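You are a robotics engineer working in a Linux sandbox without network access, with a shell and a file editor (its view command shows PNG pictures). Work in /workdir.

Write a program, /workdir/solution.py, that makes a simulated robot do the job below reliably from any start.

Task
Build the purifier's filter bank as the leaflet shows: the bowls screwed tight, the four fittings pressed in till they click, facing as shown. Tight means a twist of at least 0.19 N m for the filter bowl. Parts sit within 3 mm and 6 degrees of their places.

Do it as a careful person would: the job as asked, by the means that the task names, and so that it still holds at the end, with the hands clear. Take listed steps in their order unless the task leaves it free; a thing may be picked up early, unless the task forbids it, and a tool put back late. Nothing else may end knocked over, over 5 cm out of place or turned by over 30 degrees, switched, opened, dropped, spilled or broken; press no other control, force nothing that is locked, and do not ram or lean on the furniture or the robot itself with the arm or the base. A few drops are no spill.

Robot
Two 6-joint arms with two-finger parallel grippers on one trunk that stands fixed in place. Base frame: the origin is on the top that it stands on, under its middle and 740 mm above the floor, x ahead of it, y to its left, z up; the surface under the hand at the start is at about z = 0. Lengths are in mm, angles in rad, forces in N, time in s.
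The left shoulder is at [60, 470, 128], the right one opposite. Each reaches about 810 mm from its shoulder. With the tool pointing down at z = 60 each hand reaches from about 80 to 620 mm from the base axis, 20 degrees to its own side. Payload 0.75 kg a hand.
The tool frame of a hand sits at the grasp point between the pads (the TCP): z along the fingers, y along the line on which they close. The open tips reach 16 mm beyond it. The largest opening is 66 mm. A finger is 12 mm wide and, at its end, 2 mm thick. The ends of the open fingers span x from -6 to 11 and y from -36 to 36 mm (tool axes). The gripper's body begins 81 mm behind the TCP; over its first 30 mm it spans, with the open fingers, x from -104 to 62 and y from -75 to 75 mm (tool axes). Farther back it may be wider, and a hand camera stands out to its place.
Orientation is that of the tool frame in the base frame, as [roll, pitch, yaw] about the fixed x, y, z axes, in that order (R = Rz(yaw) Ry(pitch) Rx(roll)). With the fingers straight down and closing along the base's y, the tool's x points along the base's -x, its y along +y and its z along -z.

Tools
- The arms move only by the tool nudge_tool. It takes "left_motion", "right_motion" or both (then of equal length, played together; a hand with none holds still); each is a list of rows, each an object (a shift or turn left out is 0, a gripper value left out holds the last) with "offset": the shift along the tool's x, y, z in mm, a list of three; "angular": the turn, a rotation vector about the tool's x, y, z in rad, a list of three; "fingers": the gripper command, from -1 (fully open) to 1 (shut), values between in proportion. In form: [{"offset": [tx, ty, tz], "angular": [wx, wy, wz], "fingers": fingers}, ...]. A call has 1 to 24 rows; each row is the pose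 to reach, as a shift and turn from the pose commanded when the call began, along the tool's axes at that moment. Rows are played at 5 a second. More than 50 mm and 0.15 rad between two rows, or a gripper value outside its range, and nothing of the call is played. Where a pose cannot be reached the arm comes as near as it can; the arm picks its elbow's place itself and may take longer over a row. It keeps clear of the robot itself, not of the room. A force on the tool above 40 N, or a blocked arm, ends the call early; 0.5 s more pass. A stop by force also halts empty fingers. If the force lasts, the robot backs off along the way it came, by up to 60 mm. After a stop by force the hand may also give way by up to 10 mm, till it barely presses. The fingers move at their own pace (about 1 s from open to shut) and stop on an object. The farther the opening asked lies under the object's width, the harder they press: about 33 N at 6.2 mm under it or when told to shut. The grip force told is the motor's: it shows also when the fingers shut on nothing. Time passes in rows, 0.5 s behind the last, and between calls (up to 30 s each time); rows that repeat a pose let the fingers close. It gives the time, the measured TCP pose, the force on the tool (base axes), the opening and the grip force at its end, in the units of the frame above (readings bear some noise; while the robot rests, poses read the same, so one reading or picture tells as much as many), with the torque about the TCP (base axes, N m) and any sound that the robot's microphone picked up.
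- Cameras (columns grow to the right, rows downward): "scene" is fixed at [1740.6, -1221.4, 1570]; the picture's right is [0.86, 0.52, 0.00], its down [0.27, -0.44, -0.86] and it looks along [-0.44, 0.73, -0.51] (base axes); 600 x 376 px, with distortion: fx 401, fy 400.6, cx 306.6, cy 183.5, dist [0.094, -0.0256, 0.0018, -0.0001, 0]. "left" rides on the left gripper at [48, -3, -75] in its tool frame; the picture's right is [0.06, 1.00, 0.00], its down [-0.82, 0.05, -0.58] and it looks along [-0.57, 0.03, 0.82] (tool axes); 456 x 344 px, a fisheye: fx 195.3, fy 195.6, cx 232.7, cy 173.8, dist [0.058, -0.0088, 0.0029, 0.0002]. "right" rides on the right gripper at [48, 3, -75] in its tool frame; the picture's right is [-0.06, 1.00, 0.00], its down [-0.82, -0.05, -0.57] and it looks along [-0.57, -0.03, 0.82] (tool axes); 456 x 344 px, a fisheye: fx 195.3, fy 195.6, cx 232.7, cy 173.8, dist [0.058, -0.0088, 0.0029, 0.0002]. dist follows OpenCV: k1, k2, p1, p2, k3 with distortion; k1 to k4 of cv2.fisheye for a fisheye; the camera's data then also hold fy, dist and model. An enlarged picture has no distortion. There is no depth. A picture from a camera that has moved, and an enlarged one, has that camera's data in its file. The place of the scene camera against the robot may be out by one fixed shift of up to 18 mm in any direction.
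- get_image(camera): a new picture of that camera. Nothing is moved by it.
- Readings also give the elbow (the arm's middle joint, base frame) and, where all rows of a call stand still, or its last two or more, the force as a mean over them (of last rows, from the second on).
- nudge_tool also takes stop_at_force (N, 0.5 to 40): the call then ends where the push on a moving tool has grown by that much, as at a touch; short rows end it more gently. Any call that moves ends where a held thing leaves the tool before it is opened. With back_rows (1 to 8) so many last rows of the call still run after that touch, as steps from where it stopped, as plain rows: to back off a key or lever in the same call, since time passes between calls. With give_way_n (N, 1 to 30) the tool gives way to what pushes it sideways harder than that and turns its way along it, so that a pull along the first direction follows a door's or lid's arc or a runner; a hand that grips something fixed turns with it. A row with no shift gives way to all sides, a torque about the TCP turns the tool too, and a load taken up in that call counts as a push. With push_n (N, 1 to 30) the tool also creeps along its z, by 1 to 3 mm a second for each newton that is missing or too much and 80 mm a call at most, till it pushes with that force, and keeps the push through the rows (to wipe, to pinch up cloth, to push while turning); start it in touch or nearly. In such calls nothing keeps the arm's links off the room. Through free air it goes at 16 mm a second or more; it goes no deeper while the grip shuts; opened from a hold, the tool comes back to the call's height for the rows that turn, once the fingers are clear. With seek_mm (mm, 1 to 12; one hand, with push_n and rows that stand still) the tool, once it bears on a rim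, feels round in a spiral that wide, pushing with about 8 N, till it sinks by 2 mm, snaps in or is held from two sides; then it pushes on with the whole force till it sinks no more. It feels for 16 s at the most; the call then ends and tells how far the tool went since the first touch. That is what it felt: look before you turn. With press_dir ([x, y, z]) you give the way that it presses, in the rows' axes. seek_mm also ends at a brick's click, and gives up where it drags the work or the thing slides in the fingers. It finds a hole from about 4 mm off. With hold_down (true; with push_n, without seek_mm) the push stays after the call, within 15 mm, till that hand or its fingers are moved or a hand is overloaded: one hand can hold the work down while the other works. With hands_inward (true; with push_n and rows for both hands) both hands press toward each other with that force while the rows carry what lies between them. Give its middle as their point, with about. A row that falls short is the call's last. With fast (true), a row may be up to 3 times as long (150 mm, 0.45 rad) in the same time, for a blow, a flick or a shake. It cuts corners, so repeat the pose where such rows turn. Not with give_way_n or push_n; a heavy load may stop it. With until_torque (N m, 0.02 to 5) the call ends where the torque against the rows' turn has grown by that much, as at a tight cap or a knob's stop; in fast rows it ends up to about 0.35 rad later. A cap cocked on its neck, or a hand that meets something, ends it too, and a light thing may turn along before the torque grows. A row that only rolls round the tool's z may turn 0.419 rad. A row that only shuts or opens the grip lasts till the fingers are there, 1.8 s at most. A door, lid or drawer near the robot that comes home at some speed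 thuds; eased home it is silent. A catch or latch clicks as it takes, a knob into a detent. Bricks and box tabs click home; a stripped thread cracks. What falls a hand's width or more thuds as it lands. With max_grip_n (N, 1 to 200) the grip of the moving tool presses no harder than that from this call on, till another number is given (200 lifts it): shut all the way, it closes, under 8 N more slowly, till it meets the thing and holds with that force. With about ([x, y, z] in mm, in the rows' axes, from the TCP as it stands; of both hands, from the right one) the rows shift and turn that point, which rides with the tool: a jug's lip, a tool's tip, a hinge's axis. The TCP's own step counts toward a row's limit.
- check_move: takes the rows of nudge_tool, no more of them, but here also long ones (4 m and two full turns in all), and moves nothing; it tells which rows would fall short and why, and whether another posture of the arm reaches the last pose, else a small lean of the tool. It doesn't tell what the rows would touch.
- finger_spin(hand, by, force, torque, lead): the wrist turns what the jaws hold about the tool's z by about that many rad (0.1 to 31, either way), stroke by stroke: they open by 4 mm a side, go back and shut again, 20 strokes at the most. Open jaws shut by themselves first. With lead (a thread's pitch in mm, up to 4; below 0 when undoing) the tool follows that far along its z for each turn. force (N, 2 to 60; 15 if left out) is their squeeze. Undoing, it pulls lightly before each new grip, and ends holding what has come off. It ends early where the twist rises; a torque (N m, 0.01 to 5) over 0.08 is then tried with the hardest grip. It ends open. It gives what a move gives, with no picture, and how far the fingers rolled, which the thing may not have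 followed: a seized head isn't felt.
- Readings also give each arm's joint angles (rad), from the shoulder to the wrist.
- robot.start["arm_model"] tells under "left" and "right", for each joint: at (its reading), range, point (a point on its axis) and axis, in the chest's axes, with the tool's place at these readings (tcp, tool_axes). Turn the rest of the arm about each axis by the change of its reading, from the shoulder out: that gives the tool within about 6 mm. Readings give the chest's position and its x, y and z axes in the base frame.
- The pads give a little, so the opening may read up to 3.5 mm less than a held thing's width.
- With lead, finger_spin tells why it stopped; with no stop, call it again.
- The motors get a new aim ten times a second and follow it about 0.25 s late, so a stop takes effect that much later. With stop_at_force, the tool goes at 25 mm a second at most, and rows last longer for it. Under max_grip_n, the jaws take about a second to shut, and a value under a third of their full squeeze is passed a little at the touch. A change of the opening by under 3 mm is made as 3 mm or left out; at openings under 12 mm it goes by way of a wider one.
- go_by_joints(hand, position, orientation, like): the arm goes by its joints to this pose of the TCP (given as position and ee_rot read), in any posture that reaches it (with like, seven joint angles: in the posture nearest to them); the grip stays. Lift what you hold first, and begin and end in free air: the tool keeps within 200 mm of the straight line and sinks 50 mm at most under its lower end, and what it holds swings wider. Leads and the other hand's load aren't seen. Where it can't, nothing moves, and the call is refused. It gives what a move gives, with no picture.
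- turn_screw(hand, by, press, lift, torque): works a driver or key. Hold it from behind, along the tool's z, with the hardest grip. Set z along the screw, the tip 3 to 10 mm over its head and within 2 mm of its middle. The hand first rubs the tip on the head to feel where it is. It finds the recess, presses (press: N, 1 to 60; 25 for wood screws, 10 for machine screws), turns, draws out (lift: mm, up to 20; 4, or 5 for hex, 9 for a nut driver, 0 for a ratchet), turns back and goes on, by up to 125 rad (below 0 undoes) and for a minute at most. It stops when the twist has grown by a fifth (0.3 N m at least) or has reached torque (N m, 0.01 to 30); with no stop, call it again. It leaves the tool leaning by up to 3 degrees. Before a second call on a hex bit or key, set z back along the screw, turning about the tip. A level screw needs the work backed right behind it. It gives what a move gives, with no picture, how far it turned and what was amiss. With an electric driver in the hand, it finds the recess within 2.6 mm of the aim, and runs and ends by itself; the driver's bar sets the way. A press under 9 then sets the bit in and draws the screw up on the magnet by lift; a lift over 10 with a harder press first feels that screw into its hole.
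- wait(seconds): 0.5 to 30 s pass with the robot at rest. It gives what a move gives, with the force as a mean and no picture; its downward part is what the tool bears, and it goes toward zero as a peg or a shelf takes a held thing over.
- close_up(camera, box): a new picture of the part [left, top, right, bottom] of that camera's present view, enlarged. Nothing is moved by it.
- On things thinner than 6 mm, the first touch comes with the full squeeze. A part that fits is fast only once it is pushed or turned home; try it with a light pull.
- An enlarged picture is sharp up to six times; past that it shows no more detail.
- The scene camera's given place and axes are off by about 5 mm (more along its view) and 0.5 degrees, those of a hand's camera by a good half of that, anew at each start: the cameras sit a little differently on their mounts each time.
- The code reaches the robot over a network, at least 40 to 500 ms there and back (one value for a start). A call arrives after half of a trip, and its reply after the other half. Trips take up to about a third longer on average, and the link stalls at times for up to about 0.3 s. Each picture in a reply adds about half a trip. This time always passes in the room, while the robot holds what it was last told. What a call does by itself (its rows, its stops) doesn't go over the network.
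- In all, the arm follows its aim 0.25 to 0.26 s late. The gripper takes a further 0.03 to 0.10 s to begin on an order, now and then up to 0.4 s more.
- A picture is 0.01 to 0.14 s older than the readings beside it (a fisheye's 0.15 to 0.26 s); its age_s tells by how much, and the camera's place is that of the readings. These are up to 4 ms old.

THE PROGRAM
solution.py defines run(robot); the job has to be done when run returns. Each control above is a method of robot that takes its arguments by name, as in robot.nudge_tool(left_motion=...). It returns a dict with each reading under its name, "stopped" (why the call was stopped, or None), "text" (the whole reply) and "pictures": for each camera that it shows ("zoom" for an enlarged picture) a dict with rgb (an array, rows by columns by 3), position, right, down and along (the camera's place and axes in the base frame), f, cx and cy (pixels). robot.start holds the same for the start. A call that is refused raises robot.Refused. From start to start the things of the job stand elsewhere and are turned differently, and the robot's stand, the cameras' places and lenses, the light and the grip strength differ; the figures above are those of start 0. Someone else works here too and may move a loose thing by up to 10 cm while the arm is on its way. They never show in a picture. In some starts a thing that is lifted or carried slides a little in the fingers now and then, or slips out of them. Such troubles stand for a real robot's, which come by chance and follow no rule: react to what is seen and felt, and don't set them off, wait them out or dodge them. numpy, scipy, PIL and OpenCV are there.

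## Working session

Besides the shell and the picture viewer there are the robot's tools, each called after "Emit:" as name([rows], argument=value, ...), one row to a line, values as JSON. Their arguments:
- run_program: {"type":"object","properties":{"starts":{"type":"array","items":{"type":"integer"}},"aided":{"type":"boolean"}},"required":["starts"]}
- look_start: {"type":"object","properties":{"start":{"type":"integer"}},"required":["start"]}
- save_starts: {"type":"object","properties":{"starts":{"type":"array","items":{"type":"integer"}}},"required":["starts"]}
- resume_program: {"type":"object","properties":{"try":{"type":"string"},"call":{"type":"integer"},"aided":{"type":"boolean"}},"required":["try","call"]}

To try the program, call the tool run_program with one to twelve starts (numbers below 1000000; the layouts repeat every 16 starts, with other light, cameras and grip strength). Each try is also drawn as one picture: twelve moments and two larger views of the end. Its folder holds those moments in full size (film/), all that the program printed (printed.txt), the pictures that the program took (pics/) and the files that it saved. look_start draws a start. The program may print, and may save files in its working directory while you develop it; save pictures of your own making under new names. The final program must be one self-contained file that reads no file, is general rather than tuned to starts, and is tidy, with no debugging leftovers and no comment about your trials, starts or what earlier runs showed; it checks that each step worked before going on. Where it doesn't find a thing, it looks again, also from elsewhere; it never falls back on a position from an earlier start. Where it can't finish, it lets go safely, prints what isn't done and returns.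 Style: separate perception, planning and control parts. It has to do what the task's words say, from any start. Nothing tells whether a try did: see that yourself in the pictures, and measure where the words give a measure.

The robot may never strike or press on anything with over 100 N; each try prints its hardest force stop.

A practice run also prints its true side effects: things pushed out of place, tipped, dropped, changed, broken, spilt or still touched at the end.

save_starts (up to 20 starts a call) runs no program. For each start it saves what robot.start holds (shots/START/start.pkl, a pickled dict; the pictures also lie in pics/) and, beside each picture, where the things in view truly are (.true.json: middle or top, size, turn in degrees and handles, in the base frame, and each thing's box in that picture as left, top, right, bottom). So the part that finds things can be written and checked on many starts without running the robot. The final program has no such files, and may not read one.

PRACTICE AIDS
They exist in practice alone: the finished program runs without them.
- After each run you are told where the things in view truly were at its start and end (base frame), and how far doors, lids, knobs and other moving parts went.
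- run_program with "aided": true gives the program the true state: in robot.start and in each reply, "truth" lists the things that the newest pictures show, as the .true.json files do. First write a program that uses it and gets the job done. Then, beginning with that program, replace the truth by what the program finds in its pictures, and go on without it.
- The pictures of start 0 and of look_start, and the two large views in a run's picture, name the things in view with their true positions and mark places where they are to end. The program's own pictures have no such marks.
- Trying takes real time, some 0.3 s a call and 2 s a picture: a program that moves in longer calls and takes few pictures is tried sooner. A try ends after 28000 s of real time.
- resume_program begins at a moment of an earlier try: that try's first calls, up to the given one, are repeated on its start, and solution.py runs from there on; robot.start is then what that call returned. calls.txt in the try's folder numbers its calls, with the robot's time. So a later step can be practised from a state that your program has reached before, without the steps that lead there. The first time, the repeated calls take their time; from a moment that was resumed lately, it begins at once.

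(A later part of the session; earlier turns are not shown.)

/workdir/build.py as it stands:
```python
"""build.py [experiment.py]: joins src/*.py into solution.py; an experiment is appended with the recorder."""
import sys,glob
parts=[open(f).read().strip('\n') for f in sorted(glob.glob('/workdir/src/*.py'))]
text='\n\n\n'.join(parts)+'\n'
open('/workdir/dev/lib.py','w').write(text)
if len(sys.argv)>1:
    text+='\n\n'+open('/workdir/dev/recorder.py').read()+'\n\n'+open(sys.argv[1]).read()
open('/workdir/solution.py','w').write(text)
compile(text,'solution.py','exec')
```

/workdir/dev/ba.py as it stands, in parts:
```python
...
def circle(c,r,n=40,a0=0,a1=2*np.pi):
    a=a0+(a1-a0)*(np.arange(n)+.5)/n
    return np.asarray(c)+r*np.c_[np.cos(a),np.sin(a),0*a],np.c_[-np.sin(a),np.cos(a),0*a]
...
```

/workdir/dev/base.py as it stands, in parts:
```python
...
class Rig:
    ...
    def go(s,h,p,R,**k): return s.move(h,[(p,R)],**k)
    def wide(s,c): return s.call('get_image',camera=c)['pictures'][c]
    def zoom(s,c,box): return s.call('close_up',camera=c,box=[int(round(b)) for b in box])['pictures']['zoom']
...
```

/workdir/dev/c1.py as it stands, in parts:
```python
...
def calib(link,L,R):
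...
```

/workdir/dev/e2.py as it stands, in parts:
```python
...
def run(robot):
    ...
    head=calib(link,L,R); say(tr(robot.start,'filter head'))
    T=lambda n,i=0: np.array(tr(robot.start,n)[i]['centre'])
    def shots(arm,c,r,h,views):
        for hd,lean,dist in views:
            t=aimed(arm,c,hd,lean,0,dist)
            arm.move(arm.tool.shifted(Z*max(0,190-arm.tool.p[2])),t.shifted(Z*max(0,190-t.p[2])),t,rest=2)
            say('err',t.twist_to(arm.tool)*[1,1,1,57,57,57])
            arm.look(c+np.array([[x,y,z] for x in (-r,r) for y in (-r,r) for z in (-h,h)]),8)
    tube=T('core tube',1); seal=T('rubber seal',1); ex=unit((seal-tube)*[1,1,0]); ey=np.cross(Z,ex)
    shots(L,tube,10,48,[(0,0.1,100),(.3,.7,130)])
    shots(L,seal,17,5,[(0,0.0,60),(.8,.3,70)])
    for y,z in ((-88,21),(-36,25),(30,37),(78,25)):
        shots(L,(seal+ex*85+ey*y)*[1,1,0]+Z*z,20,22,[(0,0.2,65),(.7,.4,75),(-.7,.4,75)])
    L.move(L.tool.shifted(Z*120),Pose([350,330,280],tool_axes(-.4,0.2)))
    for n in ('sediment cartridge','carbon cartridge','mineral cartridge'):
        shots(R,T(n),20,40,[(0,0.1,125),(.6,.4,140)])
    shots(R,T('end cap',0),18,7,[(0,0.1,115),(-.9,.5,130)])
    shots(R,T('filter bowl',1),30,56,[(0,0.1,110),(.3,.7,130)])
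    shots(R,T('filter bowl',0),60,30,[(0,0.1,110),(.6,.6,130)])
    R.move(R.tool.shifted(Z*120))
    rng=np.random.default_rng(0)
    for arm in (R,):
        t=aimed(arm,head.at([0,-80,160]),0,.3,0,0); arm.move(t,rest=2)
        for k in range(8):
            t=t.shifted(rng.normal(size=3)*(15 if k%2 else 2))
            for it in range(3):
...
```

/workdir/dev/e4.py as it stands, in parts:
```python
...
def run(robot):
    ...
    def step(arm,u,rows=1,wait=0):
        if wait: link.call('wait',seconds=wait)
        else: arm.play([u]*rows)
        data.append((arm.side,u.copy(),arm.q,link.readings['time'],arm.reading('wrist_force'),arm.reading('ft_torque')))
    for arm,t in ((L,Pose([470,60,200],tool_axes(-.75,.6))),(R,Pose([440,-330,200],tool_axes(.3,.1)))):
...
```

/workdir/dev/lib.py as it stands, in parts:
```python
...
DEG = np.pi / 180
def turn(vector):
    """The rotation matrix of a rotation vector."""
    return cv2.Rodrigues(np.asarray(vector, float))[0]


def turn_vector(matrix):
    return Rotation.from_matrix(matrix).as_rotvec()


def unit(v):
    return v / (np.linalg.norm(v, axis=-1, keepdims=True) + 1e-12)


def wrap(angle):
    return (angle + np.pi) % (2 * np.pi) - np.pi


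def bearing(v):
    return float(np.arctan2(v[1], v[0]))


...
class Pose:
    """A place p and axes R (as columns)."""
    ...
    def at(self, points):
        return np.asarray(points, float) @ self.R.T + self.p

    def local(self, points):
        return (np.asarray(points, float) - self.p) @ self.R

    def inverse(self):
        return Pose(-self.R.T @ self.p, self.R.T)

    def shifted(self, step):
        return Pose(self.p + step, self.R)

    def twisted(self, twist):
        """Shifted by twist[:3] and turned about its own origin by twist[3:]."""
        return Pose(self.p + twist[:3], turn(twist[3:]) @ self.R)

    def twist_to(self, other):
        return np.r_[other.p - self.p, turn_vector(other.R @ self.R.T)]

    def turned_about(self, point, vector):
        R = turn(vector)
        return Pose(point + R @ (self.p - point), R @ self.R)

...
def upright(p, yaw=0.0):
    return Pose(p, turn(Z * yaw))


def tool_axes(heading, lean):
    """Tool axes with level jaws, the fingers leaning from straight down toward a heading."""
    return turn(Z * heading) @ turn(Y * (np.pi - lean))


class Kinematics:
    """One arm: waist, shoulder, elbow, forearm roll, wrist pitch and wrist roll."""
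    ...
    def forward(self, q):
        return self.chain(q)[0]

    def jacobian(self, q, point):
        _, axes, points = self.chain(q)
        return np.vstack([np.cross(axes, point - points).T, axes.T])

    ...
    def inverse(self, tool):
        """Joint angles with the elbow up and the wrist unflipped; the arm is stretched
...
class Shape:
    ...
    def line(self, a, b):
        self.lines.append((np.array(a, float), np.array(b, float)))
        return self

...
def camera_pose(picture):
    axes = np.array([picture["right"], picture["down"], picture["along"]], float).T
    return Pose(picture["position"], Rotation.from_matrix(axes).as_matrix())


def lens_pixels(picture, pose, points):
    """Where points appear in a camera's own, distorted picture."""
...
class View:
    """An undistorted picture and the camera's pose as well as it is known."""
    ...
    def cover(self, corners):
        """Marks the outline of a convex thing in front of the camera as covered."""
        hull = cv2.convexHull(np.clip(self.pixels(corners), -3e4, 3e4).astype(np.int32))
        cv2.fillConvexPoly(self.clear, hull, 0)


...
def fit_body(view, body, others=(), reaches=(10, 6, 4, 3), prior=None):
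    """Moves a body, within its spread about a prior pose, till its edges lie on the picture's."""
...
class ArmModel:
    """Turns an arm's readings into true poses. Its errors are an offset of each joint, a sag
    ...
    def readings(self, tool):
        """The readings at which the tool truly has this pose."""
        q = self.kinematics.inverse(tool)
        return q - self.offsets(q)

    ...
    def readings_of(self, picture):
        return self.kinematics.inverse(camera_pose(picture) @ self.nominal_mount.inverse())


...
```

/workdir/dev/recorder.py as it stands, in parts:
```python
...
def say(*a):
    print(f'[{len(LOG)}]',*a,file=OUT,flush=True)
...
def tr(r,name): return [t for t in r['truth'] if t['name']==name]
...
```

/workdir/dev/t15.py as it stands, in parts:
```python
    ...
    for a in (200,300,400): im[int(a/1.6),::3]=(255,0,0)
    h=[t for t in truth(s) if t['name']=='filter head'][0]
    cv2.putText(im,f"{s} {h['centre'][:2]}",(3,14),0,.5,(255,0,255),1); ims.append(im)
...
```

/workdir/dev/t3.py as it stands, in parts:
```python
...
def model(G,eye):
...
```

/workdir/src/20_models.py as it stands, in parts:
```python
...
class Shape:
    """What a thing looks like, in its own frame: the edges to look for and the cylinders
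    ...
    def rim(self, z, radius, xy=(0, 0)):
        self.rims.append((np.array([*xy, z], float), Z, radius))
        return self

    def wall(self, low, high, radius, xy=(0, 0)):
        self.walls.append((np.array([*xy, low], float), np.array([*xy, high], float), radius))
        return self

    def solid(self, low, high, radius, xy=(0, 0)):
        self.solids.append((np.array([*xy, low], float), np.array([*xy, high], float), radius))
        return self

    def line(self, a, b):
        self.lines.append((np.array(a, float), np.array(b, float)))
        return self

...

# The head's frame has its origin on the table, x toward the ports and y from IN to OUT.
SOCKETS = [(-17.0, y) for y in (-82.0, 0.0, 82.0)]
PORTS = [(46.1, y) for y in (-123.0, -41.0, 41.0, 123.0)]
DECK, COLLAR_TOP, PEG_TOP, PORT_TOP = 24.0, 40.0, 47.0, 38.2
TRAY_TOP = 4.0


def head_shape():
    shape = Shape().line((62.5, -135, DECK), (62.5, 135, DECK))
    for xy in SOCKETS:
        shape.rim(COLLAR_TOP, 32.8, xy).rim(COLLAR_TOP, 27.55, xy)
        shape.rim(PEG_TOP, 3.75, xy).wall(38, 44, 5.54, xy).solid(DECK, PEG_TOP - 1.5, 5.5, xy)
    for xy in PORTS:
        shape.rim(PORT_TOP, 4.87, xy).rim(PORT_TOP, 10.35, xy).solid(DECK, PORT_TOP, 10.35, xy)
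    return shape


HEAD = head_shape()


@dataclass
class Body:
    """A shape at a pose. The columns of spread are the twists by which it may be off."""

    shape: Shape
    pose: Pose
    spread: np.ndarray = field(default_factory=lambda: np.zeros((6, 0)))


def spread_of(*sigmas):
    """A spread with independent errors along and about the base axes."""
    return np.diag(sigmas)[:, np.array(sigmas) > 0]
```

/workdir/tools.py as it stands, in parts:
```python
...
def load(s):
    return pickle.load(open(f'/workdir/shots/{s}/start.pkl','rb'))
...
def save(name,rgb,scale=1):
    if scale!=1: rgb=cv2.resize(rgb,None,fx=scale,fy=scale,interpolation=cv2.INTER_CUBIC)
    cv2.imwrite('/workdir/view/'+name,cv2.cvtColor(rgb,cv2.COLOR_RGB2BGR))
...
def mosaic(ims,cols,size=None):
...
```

```bash
cd /workdir; python3 -c "import matplotlib; print(matplotlib.__version__)"; cat > dev/t17.py <<'E'
from sf import *
W,H=380,300
ims=[]
for run in ('009_start0','009_start7'):
    D=pickle.load(open(f'/workdir/runs/{run}/steps.pkl','rb'))
    for side in ('left','right'):
        d=[x for x in D if x[0]==side]; U=np.array([x[1] for x in d]); Q=np.array([x[2] for x in d]); u0=U[0]
        U=(U-u0)*1000; Q=(Q-u0)*1000
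        print(run,side,'waits',(Q[54:58]-Q[54]).round(1).tolist(),'jumps',(Q[58:]-U[58:])[:,1].round(1))
        for j in range(6):
            im=np.full((H,W,3),255,np.uint8); a=np.abs(U[:,j]).max()*1.05; e=Q[:,j]-U[:,j]; m=(e.max()+e.min())/2; r=30 if j==1 else 14
            f=lambda i:(int(W/2+U[i,j]/a*W/2),int(H/2-(e[i]-m)/r*H/2))
            for g in range(-60,61,5):
                y=int(H/2-(g-m)/r*H/2); cv2.line(im,(0,y),(W,y),(220,220,220) if g else (0,0,0)); cv2.putText(im,str(g),(0,y),0,.35,(0,0,0))
            for i in range(len(U)):
                if 0<i<55: cv2.line(im,f(i-1),f(i),(255,0,0) if U[i,j]>U[i-1,j] else (0,0,255))
                cv2.circle(im,f(i),2 if i<55 else 4,(0,150,0) if i>=55 else (0,0,0),-1)
            cv2.putText(im,f'{side} j{j} +-{a:.0f}',(100,12),0,.45,(200,0,200)); ims.append(im)
save('a.png',mosaic(ims,6))
E
cd dev; python3 t17.py
```

```text
009_start0 left waits [[0.0, 0.0, 0.0, 0.0, 0.0, 0.0], [1.6, 1.1, 0.5, -3.7, 0.2, 3.6], [1.0, 1.6, 2.7, -2.1, 1.7, 0.4], [2.1, 4.0, 4.8, -3.0, 2.1, 1.9]] jumps [51.7 13.4 52.4 23.6  5.  44.  39.9 41.1 39.1]
009_start0 right waits [[0.0, 0.0, 0.0, 0.0, 0.0, 0.0], [0.4, 0.9, 0.0, 0.1, 1.0, 0.3], [1.1, 1.3, 2.4, -0.7, 0.3, -0.8], [1.5, 2.9, 4.6, -0.5, -0.4, -0.4]] jumps [42.  13.9 53.  22.5  6.5 44.2 37.7 38.2 37.4]
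009_start7 left waits [[0.0, 0.0, 0.0, 0.0, 0.0, 0.0], [-0.2, 1.2, -0.3, 1.1, 2.1, 0.8], [0.3, 0.7, 6.5, 0.9, -2.2, 1.2], [1.0, 3.8, 6.9, -0.9, -0.7, 1.2]] jumps [39.7  0.2 40.4 10.8 -0.8 39.3 43.8 42.7 41.1]
009_start7 right waits [[0.0, 0.0, 0.0, 0.0, 0.0, 0.0], [0.7, 1.0, 0.9, -0.8, 1.2, -0.1], [0.8, 0.8, 4.1, 0.4, -0.9, -1.3], [2.2, 4.1, 3.9, -1.3, 2.1, 0.5]] jumps [36.5 -0.3 34.4  3.7 -8.3 31.9 32.7 28.6 28.7]Traceback (most recent call last):
  File "<string>", line 1, in <module>
    import matplotlib; print(matplotlib.__version__)
    ^^^^^^^^^^^^^^^^^
ModuleNotFoundError: No module named 'matplotlib'
```

View /workdir/view/a.png

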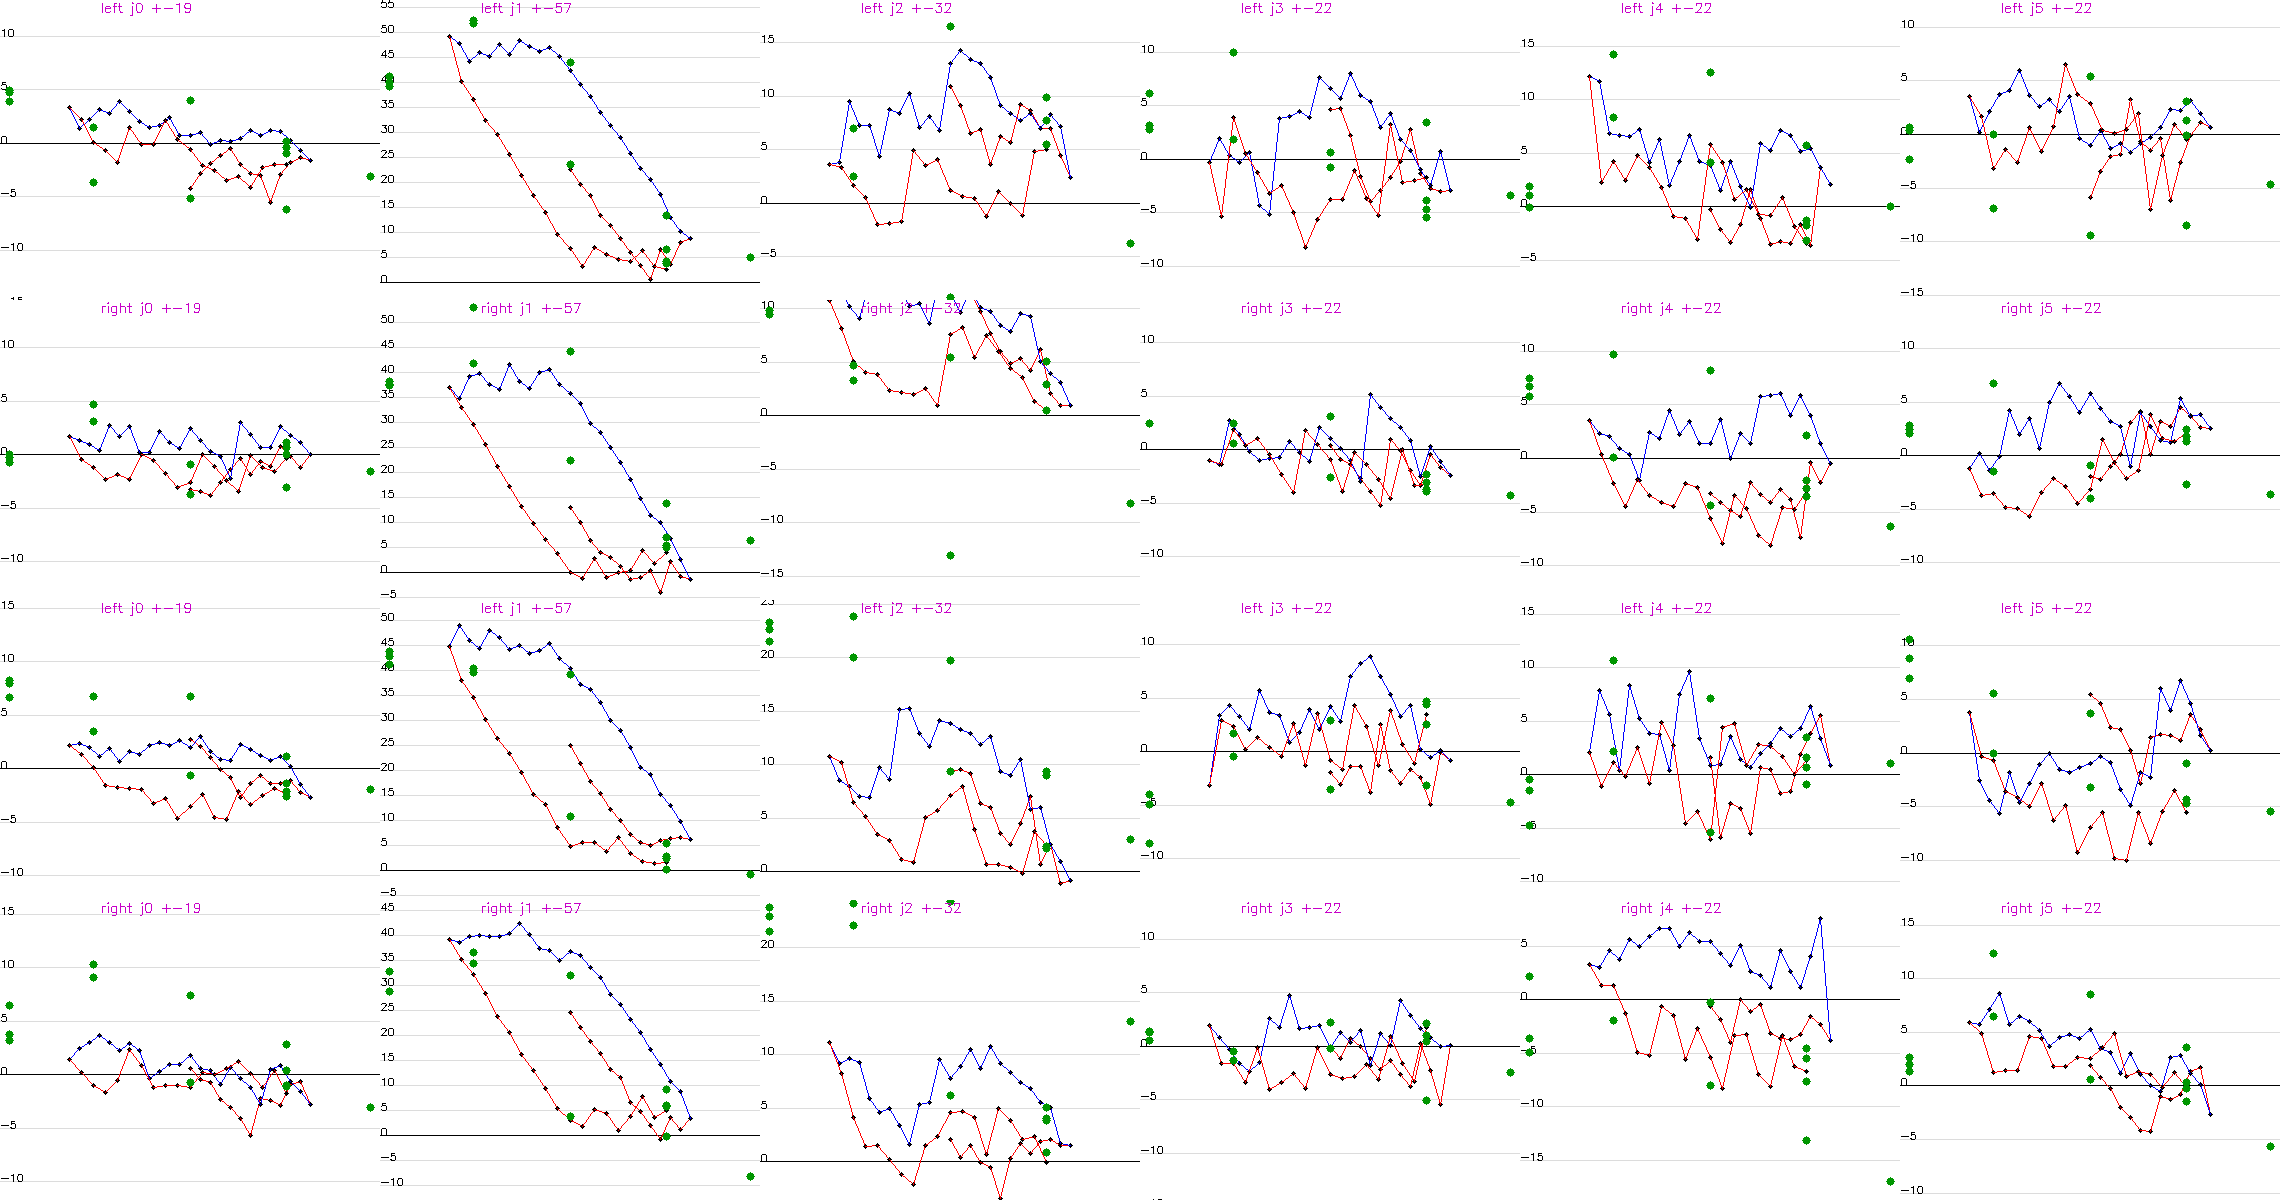

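```bash
cd /workdir
python3 - <<'E'
import re
p='/workdir/src/20_models.py'; s=open(p).read()
s=s.replace('''    def line(self, a, b):''','''    def drum(self, a, b, radius):
        """A solid cylinder with its outline, along any axis."""
        a, b = np.array(a, float), np.array(b, float)
        axis = unit(b - a)
        self.rims += [(a, axis, radius), (b, axis, radius)]
        self.walls.append((a, b, radius))
        self.solids.append((a + 0.3 * axis, b - 0.3 * axis, radius - 0.1))
        return self

    def line(self, a, b):''')
s=s[:s.index("# The head's frame has its origin")]+'''# The head's frame has its origin on the table, x toward the ports and y from IN to OUT.
SOCKETS = [(-17.0, y) for y in (-82.0, 0.0, 82.0)]
PORTS = [(46.1, y) for y in (-123.0, -41.0, 41.0, 123.0)]
DECK, COLLAR_TOP, PEG_TOP, PORT_TOP = 24.0, 40.0, 47.0, 38.2
TRAY_TOP = 4.0


def head_shape():
    shape = Shape().line((62.5, -135, DECK), (62.5, 135, DECK))
    for xy in SOCKETS:
        shape.rim(COLLAR_TOP, 32.8, xy).rim(COLLAR_TOP, 27.55, xy)
        shape.rim(PEG_TOP, 3.75, xy).wall(38, 44, 5.54, xy).solid(DECK, PEG_TOP - 1.5, 5.5, xy)
    for xy in PORTS:
        shape.rim(PORT_TOP, 4.87, xy).rim(PORT_TOP, 10.35, xy).solid(DECK, PORT_TOP, 10.35, xy)
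    return shape


HEAD = head_shape()


def sleeve(height, radius, bore, chamfer):
    """A hollow cylinder whose bore is chamfered at both ends."""
    shape = Shape().wall(1, height - 1, radius).solid(chamfer + 0.3, height - chamfer - 0.3, radius - 0.1)
    return shape.rim(0.5, radius).rim(height - 0.5, radius).rim(chamfer, bore).rim(height - chamfer, bore)


def stem():
    return Shape().drum((0, 0, 1), (0, 0, 12), 4.0)


def elbow_shape():
    shape = stem().drum((0, 0, 12), (0, 0, 36), 8.0).rim(38, 6.0)
    return shape.drum((8, 0, 29), (20.7, 0, 29), 7.5).drum((21.5, 0, 29), (23.5, 0, 29), 6.2)


def gauge_shape():
    shape = stem().drum((-6.7, 0, 42), (8.3, 0, 42), 19.0).solid(12, 24, 7.0)
    shape.rims.append((np.array([-8.8, 0, 42]), X, 17.05))
    return shape


def bowl_shape():
    shape = Shape().rim(0, 25.6).wall(1, 15, 25.6).rim(15, 29).rim(19, 29).wall(72, 107, 26.1)
    return shape.rim(108, 26.1).rim(112, 22.2).solid(1, 107, 25.4)


@dataclass(eq=False)
class Kind:
    """A kind of part. Its frame has the origin at the middle of its lower end, z up."""

    name: str
    shape: Shape
    colour: str
    height: float
    radius: float


TUBE = Kind("core tube", sleeve(96, 8.9, 5.85, 0.8), "grey", 96, 9)
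SEAL = Kind("rubber seal", sleeve(9.3, 16, 9.6, 1.35), "red", 9.3, 16)
SEDIMENT, CARBON, MINERAL = (Kind(f"{name} cartridge", sleeve(79, 19, 9.75, 1.55), colour, 79, 19)
                             for name, colour in (("sediment", "white"), ("carbon", "black"), ("mineral", "blue")))
CAP = Kind("end cap", Shape().drum((0, 0, 0.3), (0, 0, 12.75), 17).rim(14, 15.8), "green", 14, 17)
BOWL = Kind("filter bowl", bowl_shape(), "clear", 112, 26)
INLET = Kind("inlet elbow", elbow_shape(), "blue", 38, 8)
OUTLET = Kind("outlet elbow", elbow_shape(), "yellow", 38, 8)
GAUGE = Kind("pressure gauge", gauge_shape(), "black", 61, 8.5)
STOPPER = Kind("flush stopper", stem().drum((0, 0, 12), (0, 0, 28.7), 9.0).rim(30, 7.8), "red", 30, 9)
HOLDER = Shape().drum((0, 0, -2), (0, 0, 12.3), 9.0)


@dataclass(eq=False)
class Body:
    """A shape at a pose. The columns of spread are the twists by which it may be off."""

    shape: Shape
    pose: Pose
    spread: np.ndarray = field(default_factory=lambda: np.zeros((6, 0)))


def spread_of(*sigmas):
    """A spread with independent errors along and about the base axes."""
    return np.diag(sigmas)[:, np.array(sigmas) > 0]


def spread_about(frame, origin, *sigmas):
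    """The spread of a body at an origin, with errors along and about another frame's axes."""
    shifts = [np.r_[axis, 0, 0, 0] for axis in frame.R.T]
    turns = [np.r_[np.cross(axis, origin - frame.p), axis] for axis in frame.R.T]
    return np.array(shifts + turns).T * sigmas


# --------------------------------------------------------------------------------------
# The hand, in the tool's frame
# --------------------------------------------------------------------------------------

# Sections of a finger: z, least and greatest x, and its inner and outer face beyond the opening.
FINGER = np.array([[15.5, -2.5, 7.5, 0.0, 2.0], [0.0, -9.0, 12.0, 1.3, 9.5], [-35.0, -24.0, 21.0, 4.3, 25.0],
                   [-50.0, -29.0, 30.0, 5.6, 29.0], [-60.0, -24.0, 26.0, 6.5, 29.0], [-75.0, -19.0, 22.0, 6.5, 29.0]])
FINGER_TIP = np.array([2.5, 0.0, 15.5])
# Boxes round the rail, its plate, the two cameras and the wrist: the spans of x, y and z.
HAND_BOXES = [((-18, 18), (-75, 75), (-102, -75)), ((-32, 30), (-45, 45), (-104, -94)),
              ((37, 61), (-11, 11), (-94, -73)), ((-112, -58), (-22, 22), (-140, -96)),
              ((-38, 28), (-30, 30), (-200, -104))]


def finger_section(z, opening, side, grown=0.0, count=2):
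    low, high, inner, outer = (np.interp(-z, -FINGER[:, 0], column) for column in FINGER.T[1:])
    return np.array([[x, side * (opening / 2 + y), z] for x in np.linspace(low - grown, high + grown, count)
                     for y in (inner - grown, outer + grown)])


def box_points(spans, step):
    """Points on the faces of a box."""
    axes = [np.linspace(low, high, int((high - low) / step) + 2) for low, high in spans]
    grid = np.stack(np.meshgrid(*axes, indexing="ij"), axis=-1).reshape(-1, 3)
    return grid[((grid == grid.min(0)) | (grid == grid.max(0))).any(1)]


def hand_points(opening):
    """Points on the hand, each with the room that it needs round it."""
    fingers = np.vstack([finger_section(z, opening, side, count=3)
                         for z in (15.5, 8, 0, -10, -20, -35, -50, -62) for side in (-1, 1)])
    body = np.vstack([box_points(spans, 17 if spans[2][0] > -150 else 34) for spans in HAND_BOXES])
    return np.vstack([fingers, body]), np.r_[np.interp(-fingers[:, 2], [-15, 40], [0.5, 3]), np.full(len(body), 4.0)]
'''
open(p,'w').write(s)
E
cat > src/50_control.py <<'E'
# ======================================================================================
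# Control
# ======================================================================================

FULL_OPENING = 66.0


class Trouble(Exception):
    """A step did not work out."""


class Stopped(Trouble):
    """A move was cut short."""


class Link:
    """The calls to the robot, and its latest readings."""

    def __init__(self, robot):
        self.robot, self.readings = robot, robot.start

    def call(self, name, **arguments):
        try:
            reply = getattr(self.robot, name)(**arguments)
        except self.robot.Refused as refusal:
            raise Trouble(f"the robot refused {name}: {refusal}") from None
        if "left_position" in reply:
            self.readings = reply
        return reply

    def close_up(self, camera, pose, points, border):
        """An enlarged picture that takes in these points and some pixels round them."""
        lens = self.robot.start["pictures"][camera]
        size = np.array(lens["rgb"].shape[1::-1])
        pixels = np.clip(lens_pixels(lens, pose, points), 0, size)
        low, high = pixels.min(0) - border, pixels.max(0) + border
        grow = np.maximum(76 - (high - low), 0) / 2
        box = np.r_[np.maximum(low - grow, 0), np.minimum(high + grow, size)]
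        return self.call("close_up", camera=camera, box=[int(round(b)) for b in box])["pictures"]["zoom"]


class Arm:
    """Moves one hand along true poses.

    A soft joint rests off its aim by a sag that wanders slowly, and trails it by a friction
    band in the way that it moves. Both are added to the aims, and the sag is learnt anew after
    each move through free air."""

    SAG = np.array([0.0, 0.022, 0.007, 0.0, 0.001, 0.0])
    BAND = np.array([0.002, 0.019, 0.005, 0.0015, 0.003, 0.002])
    STIFFNESS = np.array([170.0, 190.0, 150.0, 40.0, 45.0, 15.0])
    ROW_MM, ROW_RAD, ROWS_A_CALL = 46.0, 0.14, 24

    def __init__(self, link, side):
        self.link, self.side = link, side
        start = link.robot.start
        self.kinematics = Kinematics(np.add(start["chest position"], start["arm_model"][side]["point"][1]))
        self.model = ArmModel(self.kinematics, self.read_pose().inverse() @ camera_pose(start["pictures"][side]))
        self.sag = self.SAG.copy()
        self.commanded = self.read_pose()

    # -- readings ------------------------------------------------------------------------

    def reading(self, name):
        return self.link.readings[f"{self.side}_{name}"]

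    def read_pose(self):
        return Pose(self.reading("position"), Rotation.from_euler("xyz", self.reading("ee_rot")).as_matrix())

    @property
    def q(self):
        return self.kinematics.inverse(self.read_pose())

    @property
    def tool(self):
        return self.model.tool(self.q)

    @property
    def opening(self):
        return self.reading("grip_width")

    def look(self, points, border=12):
        """A close view of some points from this hand's camera."""
        picture = self.link.close_up(self.side, self.tool @ self.model.mount, np.atleast_2d(points), border)
        q = self.model.readings_of(picture)
        view = View(picture, self.model.tool(q) @ self.model.mount)
        view.q, view.tool = q, self.model.tool(q)
        for side in (-1, 1):
            sections = [finger_section(z + 1.5, self.opening, side, 1.5) for z in FINGER[:-1, 0]]
            for pair in zip(sections, sections[1:]):
                view.cover(view.tool.at(np.vstack(pair)))
        return view

    # -- moves ---------------------------------------------------------------------------

    def travel(self, tool):
        """Goes to a pose by the joints, which also makes the commanded pose known."""
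        self.commanded = self.kinematics.forward(self.model.readings(tool) - self.sag)
        self.link.call("go_by_joints", hand=self.side, position=self.commanded.p.tolist(),
                       orientation=Rotation.from_matrix(self.commanded.R).as_euler("xyz").tolist())

    def send(self, poses, opening=None, **options):
        """Sends commanded poses as rows."""
        fingers = {} if opening is None else {"fingers": float(np.clip(1 - 2 * opening / FULL_OPENING, -1, 1))}
        for first in range(0, len(poses), self.ROWS_A_CALL):
            batch = poses[first:first + self.ROWS_A_CALL]
            steps = [self.commanded.inverse() @ pose for pose in batch]
            rows = [{"offset": s.p.tolist(), "angular": turn_vector(s.R).tolist(), **fingers} for s in steps]
            reply = self.link.call("nudge_tool", **{f"{self.side}_motion": rows}, **options)
            self.commanded = batch[-1]
            if reply["stopped"]:
                raise Stopped(reply["stopped"])

    def play(self, aims, opening=None, **options):
        """Sends joint aims, in rows that are short enough."""
        poses, last = [], self.commanded
        for aim in aims:
            pose = self.kinematics.forward(aim)
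            twist = last.twist_to(pose)
            count = int(max(np.linalg.norm(twist[:3]) / self.ROW_MM, np.linalg.norm(twist[3:]) / self.ROW_RAD)) + 1
            poses += [last.twisted(twist * (i + 1) / count) for i in range(count)]
            last = pose
        self.send(poses, opening, **options)

    def follow(self, path, rest=1, opening=None, free=True):
        """Goes through joint readings, one a row."""
        aims, anchor, way = [], self.q, np.zeros(6)
        for q in path:
            moving = np.abs(q - anchor) > 0.0012
            way = np.where(moving, np.sign(q - anchor), way)
            anchor = np.where(moving, q, anchor)
            aims.append(q - self.sag + way * self.BAND)
        self.play(aims + aims[-1:] * rest, opening)
        if free:
            self.sag = self.SAG + np.clip(self.sag + 0.6 * (self.q - path[-1]) - self.SAG, -0.012, 0.012)

    def move(self, *poses, speed=150.0, **options):
        """Takes the tool along straight lines through these poses."""
        path, last = [], self.tool
        for pose in poses:
            twist = last.twist_to(pose)
            count = int(max(np.linalg.norm(twist[:3]), 300 * np.linalg.norm(twist[3:])) / (0.2 * speed)) + 1
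            path += [self.model.readings(last.twisted(twist * (i + 1) / count)) for i in range(count)]
            last = pose
        self.follow(path, **options)

    def settle(self, tool, point, tolerance, tries=3):
        """Corrects the hand till a point that it carries lies near enough to where this pose puts it."""
        for _ in range(tries):
            error = self.tool.at(tool.local(point)) - point
            if np.linalg.norm(error) < tolerance:
                return
            self.move(tool)

    def give(self, q, point, force):
        """How far the joints' aims must lie beyond their readings for a point of the hand to press."""
        return self.kinematics.jacobian(q, point)[:3].T @ force / 1000 / self.STIFFNESS

    def grip(self, opening, rows=1, **options):
        self.send([self.commanded] * rows, opening, **options)
E
cat > dev/c2.py <<'E'
def corners(body,grow=2):
    P=np.vstack([np.array([a,b]) for a,b,r in body.shape.solids]); r=max(r for a,b,r in body.shape.solids)+grow
    return body.pose.at(np.vstack([P+d*r for d in (X,-X,Y,-Y)]+[P+Z*4,P-Z*4]))
def near(link,name,p):
    r=link.readings if 'truth' in link.readings else link.robot.start
    c=[t for t in tr(r,name)] or tr(link.robot.start,name)
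    t=min(c,key=lambda t:np.linalg.norm(np.array(t['centre'][:2])-p[:2])); return t
def show(link,cam,name):
    r=link.call('get_image',camera=cam)
    say('TRUTH',[(t['name'],t['centre'],t['yaw'],t['tilt'],t['foot_top_z']) for t in r['truth'] if name in t['name'] and abs(t['centre'][1]+30)<170])
def tool_at(point,heading,lean,pad):
    R=tool_axes(heading,lean); return Pose(point-R@[2,0,pad],R)
def pick(arm,kind,p,gz,pad,lean,heading=None,yaw=0,others=(),force=None,width=None):
    b=Body(kind.shape,upright(p,yaw),spread_of(4,4,1.5,0,0,.1 if kind in(INLET,OUTLET,GAUGE) else 0))
    hd=bearing(b.pose.p-arm.kinematics.shoulder) if heading is None else heading
    g=lambda: tool_at(b.pose.at([0,0,gz]),hd,lean,pad)
    pre=g().shifted(Z*(kind.height-gz+30))
    op=min(66,(width or 2*kind.radius)+16)
    up=arm.tool.shifted(Z*max(0,200-arm.tool.p[2]))
    arm.move(up,pre.shifted(Z*max(0,190-pre.p[2])),pre,rest=2,opening=op)
    v=arm.look(corners(b),14); f=fit_body(v,b,[Body(HOLDER,b.pose)] if p[2]>5 else (),(24,16,10,6,4,3,3)); say(kind.name,'seen',b.pose.p,round(b.pose.yaw/DEG,1),f.count,round(f.share,2))
    arm.move(g().shifted(Z*max(12,kind.height-gz+8)),speed=80); arm.move(g().shifted(Z*3),speed=50); arm.settle(g(),g().p,1.2)
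    say('at grasp',g().twist_to(arm.tool)[:3])
    arm.grip(0,rows=4,**({'max_grip_n':force} if force else {})); say('gripped',arm.opening,arm.reading('finger_force'),g().twist_to(arm.tool)[:3])
    hold=arm.tool.inverse()@b.pose; hold.p[1]-=(hold.at([0,0,gz]))[1]
    return hold
def see(arm,kind,hold,head,seat,others=()):
    b=Body(kind.shape,arm.tool@hold)
    v=arm.look(np.vstack([corners(b),head.at(seat+[[35,0,10],[-35,0,10],[0,35,10],[0,-35,10]])]),10)
    b=Body(kind.shape,v.tool@hold); b.spread=spread_about(v.tool,b.pose.p,2,.7,2,.02,.05,.03)
    f=fit_body(v,b,(),(14,10,6,4,3,3))
    h=Body(HEAD,head,spread_of(3,3,.7,.003,.003,.015)); fh=fit_body(v,h,[b]+list(others),(14,10,6,4,3,3))
    new=v.tool.inverse()@b.pose
    say('in hand',hold.twist_to(new)*[1,1,1,57,57,57],f.count,round(f.share,2),'head',head.twist_to(h.pose)*[1,1,1,57,57,57],fh.count,round(fh.share,2))
    return new,h.pose,v
def put(arm,kind,hold,head,xy,z_entry,z_end,heading,others=(),high=150,yaw=None,forces=(4,8,14),tube=None):
    def goal(h,hold,z):
        part=h@upright([*xy,z],yaw or 0)
        t=part@hold.inverse()
        if yaw is None: t=t.turned_about(part.p,part.axis*wrap(heading-bearing(np.cross(t.R[:,1],Z))))
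        return t
    now=arm.tool; part=now@hold
    arm.move(now.shifted(Z*20),speed=50,free=False)
    arm.move(now.shifted(Z*(high-part.p[2])),goal(head,hold,max(high,z_entry+20)),rest=1)
    arm.move(goal(head,hold,z_entry+14),speed=90,rest=2)
    hold,h,v=see(arm,kind,hold,head,np.array([*xy,30.]),others)
    if tube is not None:
        tb=Body(TUBE.shape,h@upright([*xy,24])); tb.spread=spread_about(tb.pose,tb.pose.p,.3,.3,1.5,.015,.015,0)
        f=fit_body(v,tb,[Body(kind.shape,v.tool@hold)]+[o for o in others if o is not tube],(10,6,4,3)); d=h.local(tb.pose.at([0,0,96])); say('tube top',d-[*xy,0],f.count,round(f.share,2)); xy=d[:2]
    def rep(tag):
        p=h.inverse()@arm.tool@hold
        say(tag,'foot',p.p-[*xy,0],'tilt',p.axis[:2]*57,'F',arm.reading('wrist_force'),'op',arm.opening)
        return p.p[2]
    for attempt in range(4):
        for dz in (8,4,3):
            arm.move(goal(h,hold,z_entry+dz),speed=40); rep('hover')
        arm.move(goal(h,hold,z_entry-6),speed=25,free=False)
        if rep('try')<z_entry-2.5: break
    z=z_entry-6
    while z>z_end:
        z=max(z_end,z-20); arm.move(goal(h,hold,z),speed=40,free=False); rep('down')
    for F in forces:
        q=arm.model.readings(goal(h,hold,rep('before')))
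        u=q-arm.sag+arm.give(q,(arm.tool@hold).p,-Z*F); u[1]+=arm.BAND[1]
        arm.play([u]*4); rep(f'press {F}')
    return h,hold
def release(arm,op,back=40):
    arm.move(arm.tool,free=False)
    arm.grip(op,rows=2); t=arm.tool
    arm.move(t.shifted(Z*back),speed=60)
E
cat dev/c1.py dev/c2.py > dev/e5.py; cat >> dev/e5.py <<'E'
@recorded
def run(robot):
    link=Link(robot); L=Arm(link,'left'); R=Arm(link,'right')
    head=calib(link,L,R); off=(head.p-tr(robot.start,'filter head')[0]['centre'])*[1,1,0]
    P=lambda n,i,z=4: np.array([*tr(robot.start,n)[i]['centre'][:2],z])+off
    xy=np.array(SOCKETS[1]); flat=lambda h: upright(h.p*[1,1,0],h.yaw)
    hL=bearing(head.at([*xy,0])-L.kinematics.shoulder); hR=bearing(head.at([*xy,0])-R.kinematics.shoulder)
    def photo(arm,hd):
        arm.move(tool_at(head.at([*xy,200]),hd,.5,0).shifted(-30*turn(Z*hd)[:,0]),rest=2,opening=66)
        arm.look(head.at([[x,y,z] for x in (-55,60) for y in (-70,70) for z in (24,130)]),5)
    def home(arm,sg): arm.move(arm.tool.shifted(Z*max(0,200-arm.tool.p[2])),Pose([350,sg*330,260],tool_axes(-sg*.4,0.2)))
    hold=pick(L,TUBE,P('core tube',0),84,3,.4)
    h,hold=put(L,TUBE,hold,head,xy,47,24,hL,high=115); release(L,32); head=flat(h); photo(L,hL); show(link,'left','tube')
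    tube=Body(TUBE.shape,head@upright([*xy,24]))
    hold=pick(L,SEAL,P('rubber seal',0),5.5,12,.4)
    h,hold=put(L,SEAL,hold,head,xy,120,62,hL,[tube],high=140,forces=(),tube=tube); release(L,46,80); head=flat(h); photo(L,hL); show(link,'left','seal')
    home(L,1)
    hold=pick(R,CARBON,P('carbon cartridge',0),66,3,.4)
    h,hold=put(R,CARBON,hold,head,xy,120,33,hR,[tube],high=135,forces=(4,8),tube=tube); release(R,52,50); head=flat(h); photo(R,hR); show(link,'right','cartridge')
    cart=Body(CARBON.shape,head@upright([*xy,33]))
    hold=pick(R,CAP,P('end cap',2),7.5,11,.4)
    h,hold=put(R,CAP,hold,head,xy,120,112,hR,[tube,cart],high=150,tube=tube); release(R,48); head=flat(h); photo(R,hR); show(link,'right','cap')
    hold=pick(R,BOWL,P('filter bowl',2),96,3,.5)
    h,hold=put(R,BOWL,hold,head,xy,126,50,hR,[tube,cart],high=135,forces=())
    hold,h,v=see(R,BOWL,hold,h,np.array([*xy,30.]),[cart])
    say('MARK bowl above the collar',h.p,h.yaw,'hold',hold.p.tolist(),hold.R.tolist())
    def rep(tag):
        p=h.inverse()@R.tool@hold
        say(tag,'foot',p.p-[*xy,0],'tilt',p.axis[:2]*57,'yaw',round(p.yaw/DEG),'F',R.reading('wrist_force'),R.reading('ft_torque'),'op',R.opening); return p
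    def goal(z,hd):
        part=h@upright([*xy,z]); t=part@hold.inverse()
        return t.turned_about(part.p,part.axis*wrap(hd-bearing(np.cross(t.R[:,1],Z))))
    for z in (46,43,43,38,33,28): R.move(goal(z,hR),speed=30,free=z>42); rep('in')
    for stroke in range(7):
        z=rep('start').p[2]
        hs=np.linspace(hR+(.7 if stroke else 0),hR-.7,5)[1:]
        for hd in hs:
            R.move(*[goal(z-5,a) for a in (hd+.17,hd)],speed=120,free=False); z=rep('turn').p[2]
            if abs(R.reading('ft_torque')[2])>.35: break
        else:
            R.move(goal(z,hd),free=False); R.grip(66,rows=2); show(link,'right','bowl')
            R.move(*[goal(z,a) for a in np.linspace(hd,hR+.7,9)],speed=180); R.settle(goal(z,hR+.7),goal(z,hR+.7).p,1.2); R.grip(0,rows=3)
            continue
        break
    release(R,66,50); photo(R,hR); show(link,'right','l'); home(R,-1)
    seal=P('rubber seal',1); ex=unit(P('rubber seal',1)-P('core tube',1)); ey=np.cross(Z,ex)
    for kind,y,gz,port,yaw in ((OUTLET,-30,31,3,90*DEG),(STOPPER,-82,23,2,None)):
        hold=pick(L,kind,seal+ex*85+ey*y+Z*2,gz,9,.25 if yaw else .85,heading=bearing(ex)-90*DEG if yaw else -60*DEG,yaw=bearing(ex)+90*DEG)
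        h,hold=put(L,kind,hold,head,np.array(PORTS[port]),38,31,-120*DEG,high=110,yaw=yaw,forces=(4,8,12,16,22,28)); release(L,30); head=flat(h)
        L.look(head.at([[46+x,PORTS[port][1]+y,z] for x in (-15,15) for y in (-25,25) for z in (24,70)]),5); show(link,'left','e')
    home(L,1)
E
python3 build.py dev/e5.py
```

```text
(no output)
```

Emit:
run_program(starts=[0], aided=true)

```text
start 0: the program ran to its end; ended at 484 s after 322 calls; force stops 1, the hardest at 48 N; side effects: fb flush is still touched; picture: runs/010_start0/film.png
truly, at the start (base frame, mm): filter head middle [419.0, -38.0, 24.0], turned 91.0 degrees; core tube middle [366.0, 185.0, 52.0], turned 92.0 degrees; rubber seal middle [446.0, 188.0, 9.0], turned 92.0 degrees; sediment cartridge middle [472.0, -255.0, 44.0], turned 90.0 degrees; end cap middle [550.0, -415.0, 11.0], turned 90.0 degrees; core tube middle [363.0, 265.0, 52.0], turned 92.0 degrees; rubber seal middle [443.0, 268.0, 9.0], turned 92.0 degrees; carbon cartridge middle [472.0, -415.0, 44.0], turned 90.0 degrees; end cap middle [550.0, -335.0, 11.0], turned 90.0 degrees; core tube middle [361.0, 345.0, 52.0], turned 92.0 degrees; rubber seal middle [441.0, 348.0, 9.0], turned 92.0 degrees; mineral cartridge middle [472.0, -335.0, 44.0], turned 90.0 degrees; end cap middle [550.0, -255.0, 11.0], turned 90.0 degrees; filter bowl middle [398.0, -527.0, 28.0], turned 58.0 degrees; filter bowl middle [385.0, -335.0, 60.0], turned 90.0 degrees; filter bowl middle [385.0, -255.0, 60.0], turned 90.0 degrees
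truly, at the end (base frame, mm): filter head middle [419.0, -34.0, 24.0], turned 89.0 degrees; rubber seal middle [446.0, -98.0, 30.0], turned 90.0 degrees; sediment cartridge middle [473.0, -255.0, 44.0], turned 90.0 degrees; end cap middle [551.0, -415.0, 11.0], turned 90.0 degrees; carbon cartridge middle [400.0, -35.0, 65.0], turned 132.0 degrees; end cap middle [551.0, -335.0, 11.0], turned 90.0 degrees; core tube middle [529.0, 235.0, 85.0], turned 33.0 degrees; rubber seal middle [560.0, 166.0, 36.0], turned 32.0 degrees; mineral cartridge middle [473.0, -335.0, 44.0], turned 90.0 degrees; end cap middle [435.0, 9.0, 32.0], turned 172.0 degrees; filter bowl middle [398.0, -527.0, 28.0], turned 58.0 degrees; filter bowl middle [386.0, -335.0, 60.0], turned 90.0 degrees; filter bowl middle [401.0, -34.0, 84.0], turned -55.0 degrees; inlet elbow middle [605.0, 93.0, 46.0], turned 31.0 degrees; outlet elbow middle [480.0, 133.0, 8.0], turned -79.0 degrees; pressure gauge middle [567.0, 68.0, 63.0], turned 35.0 degrees
EXCEPTION
```

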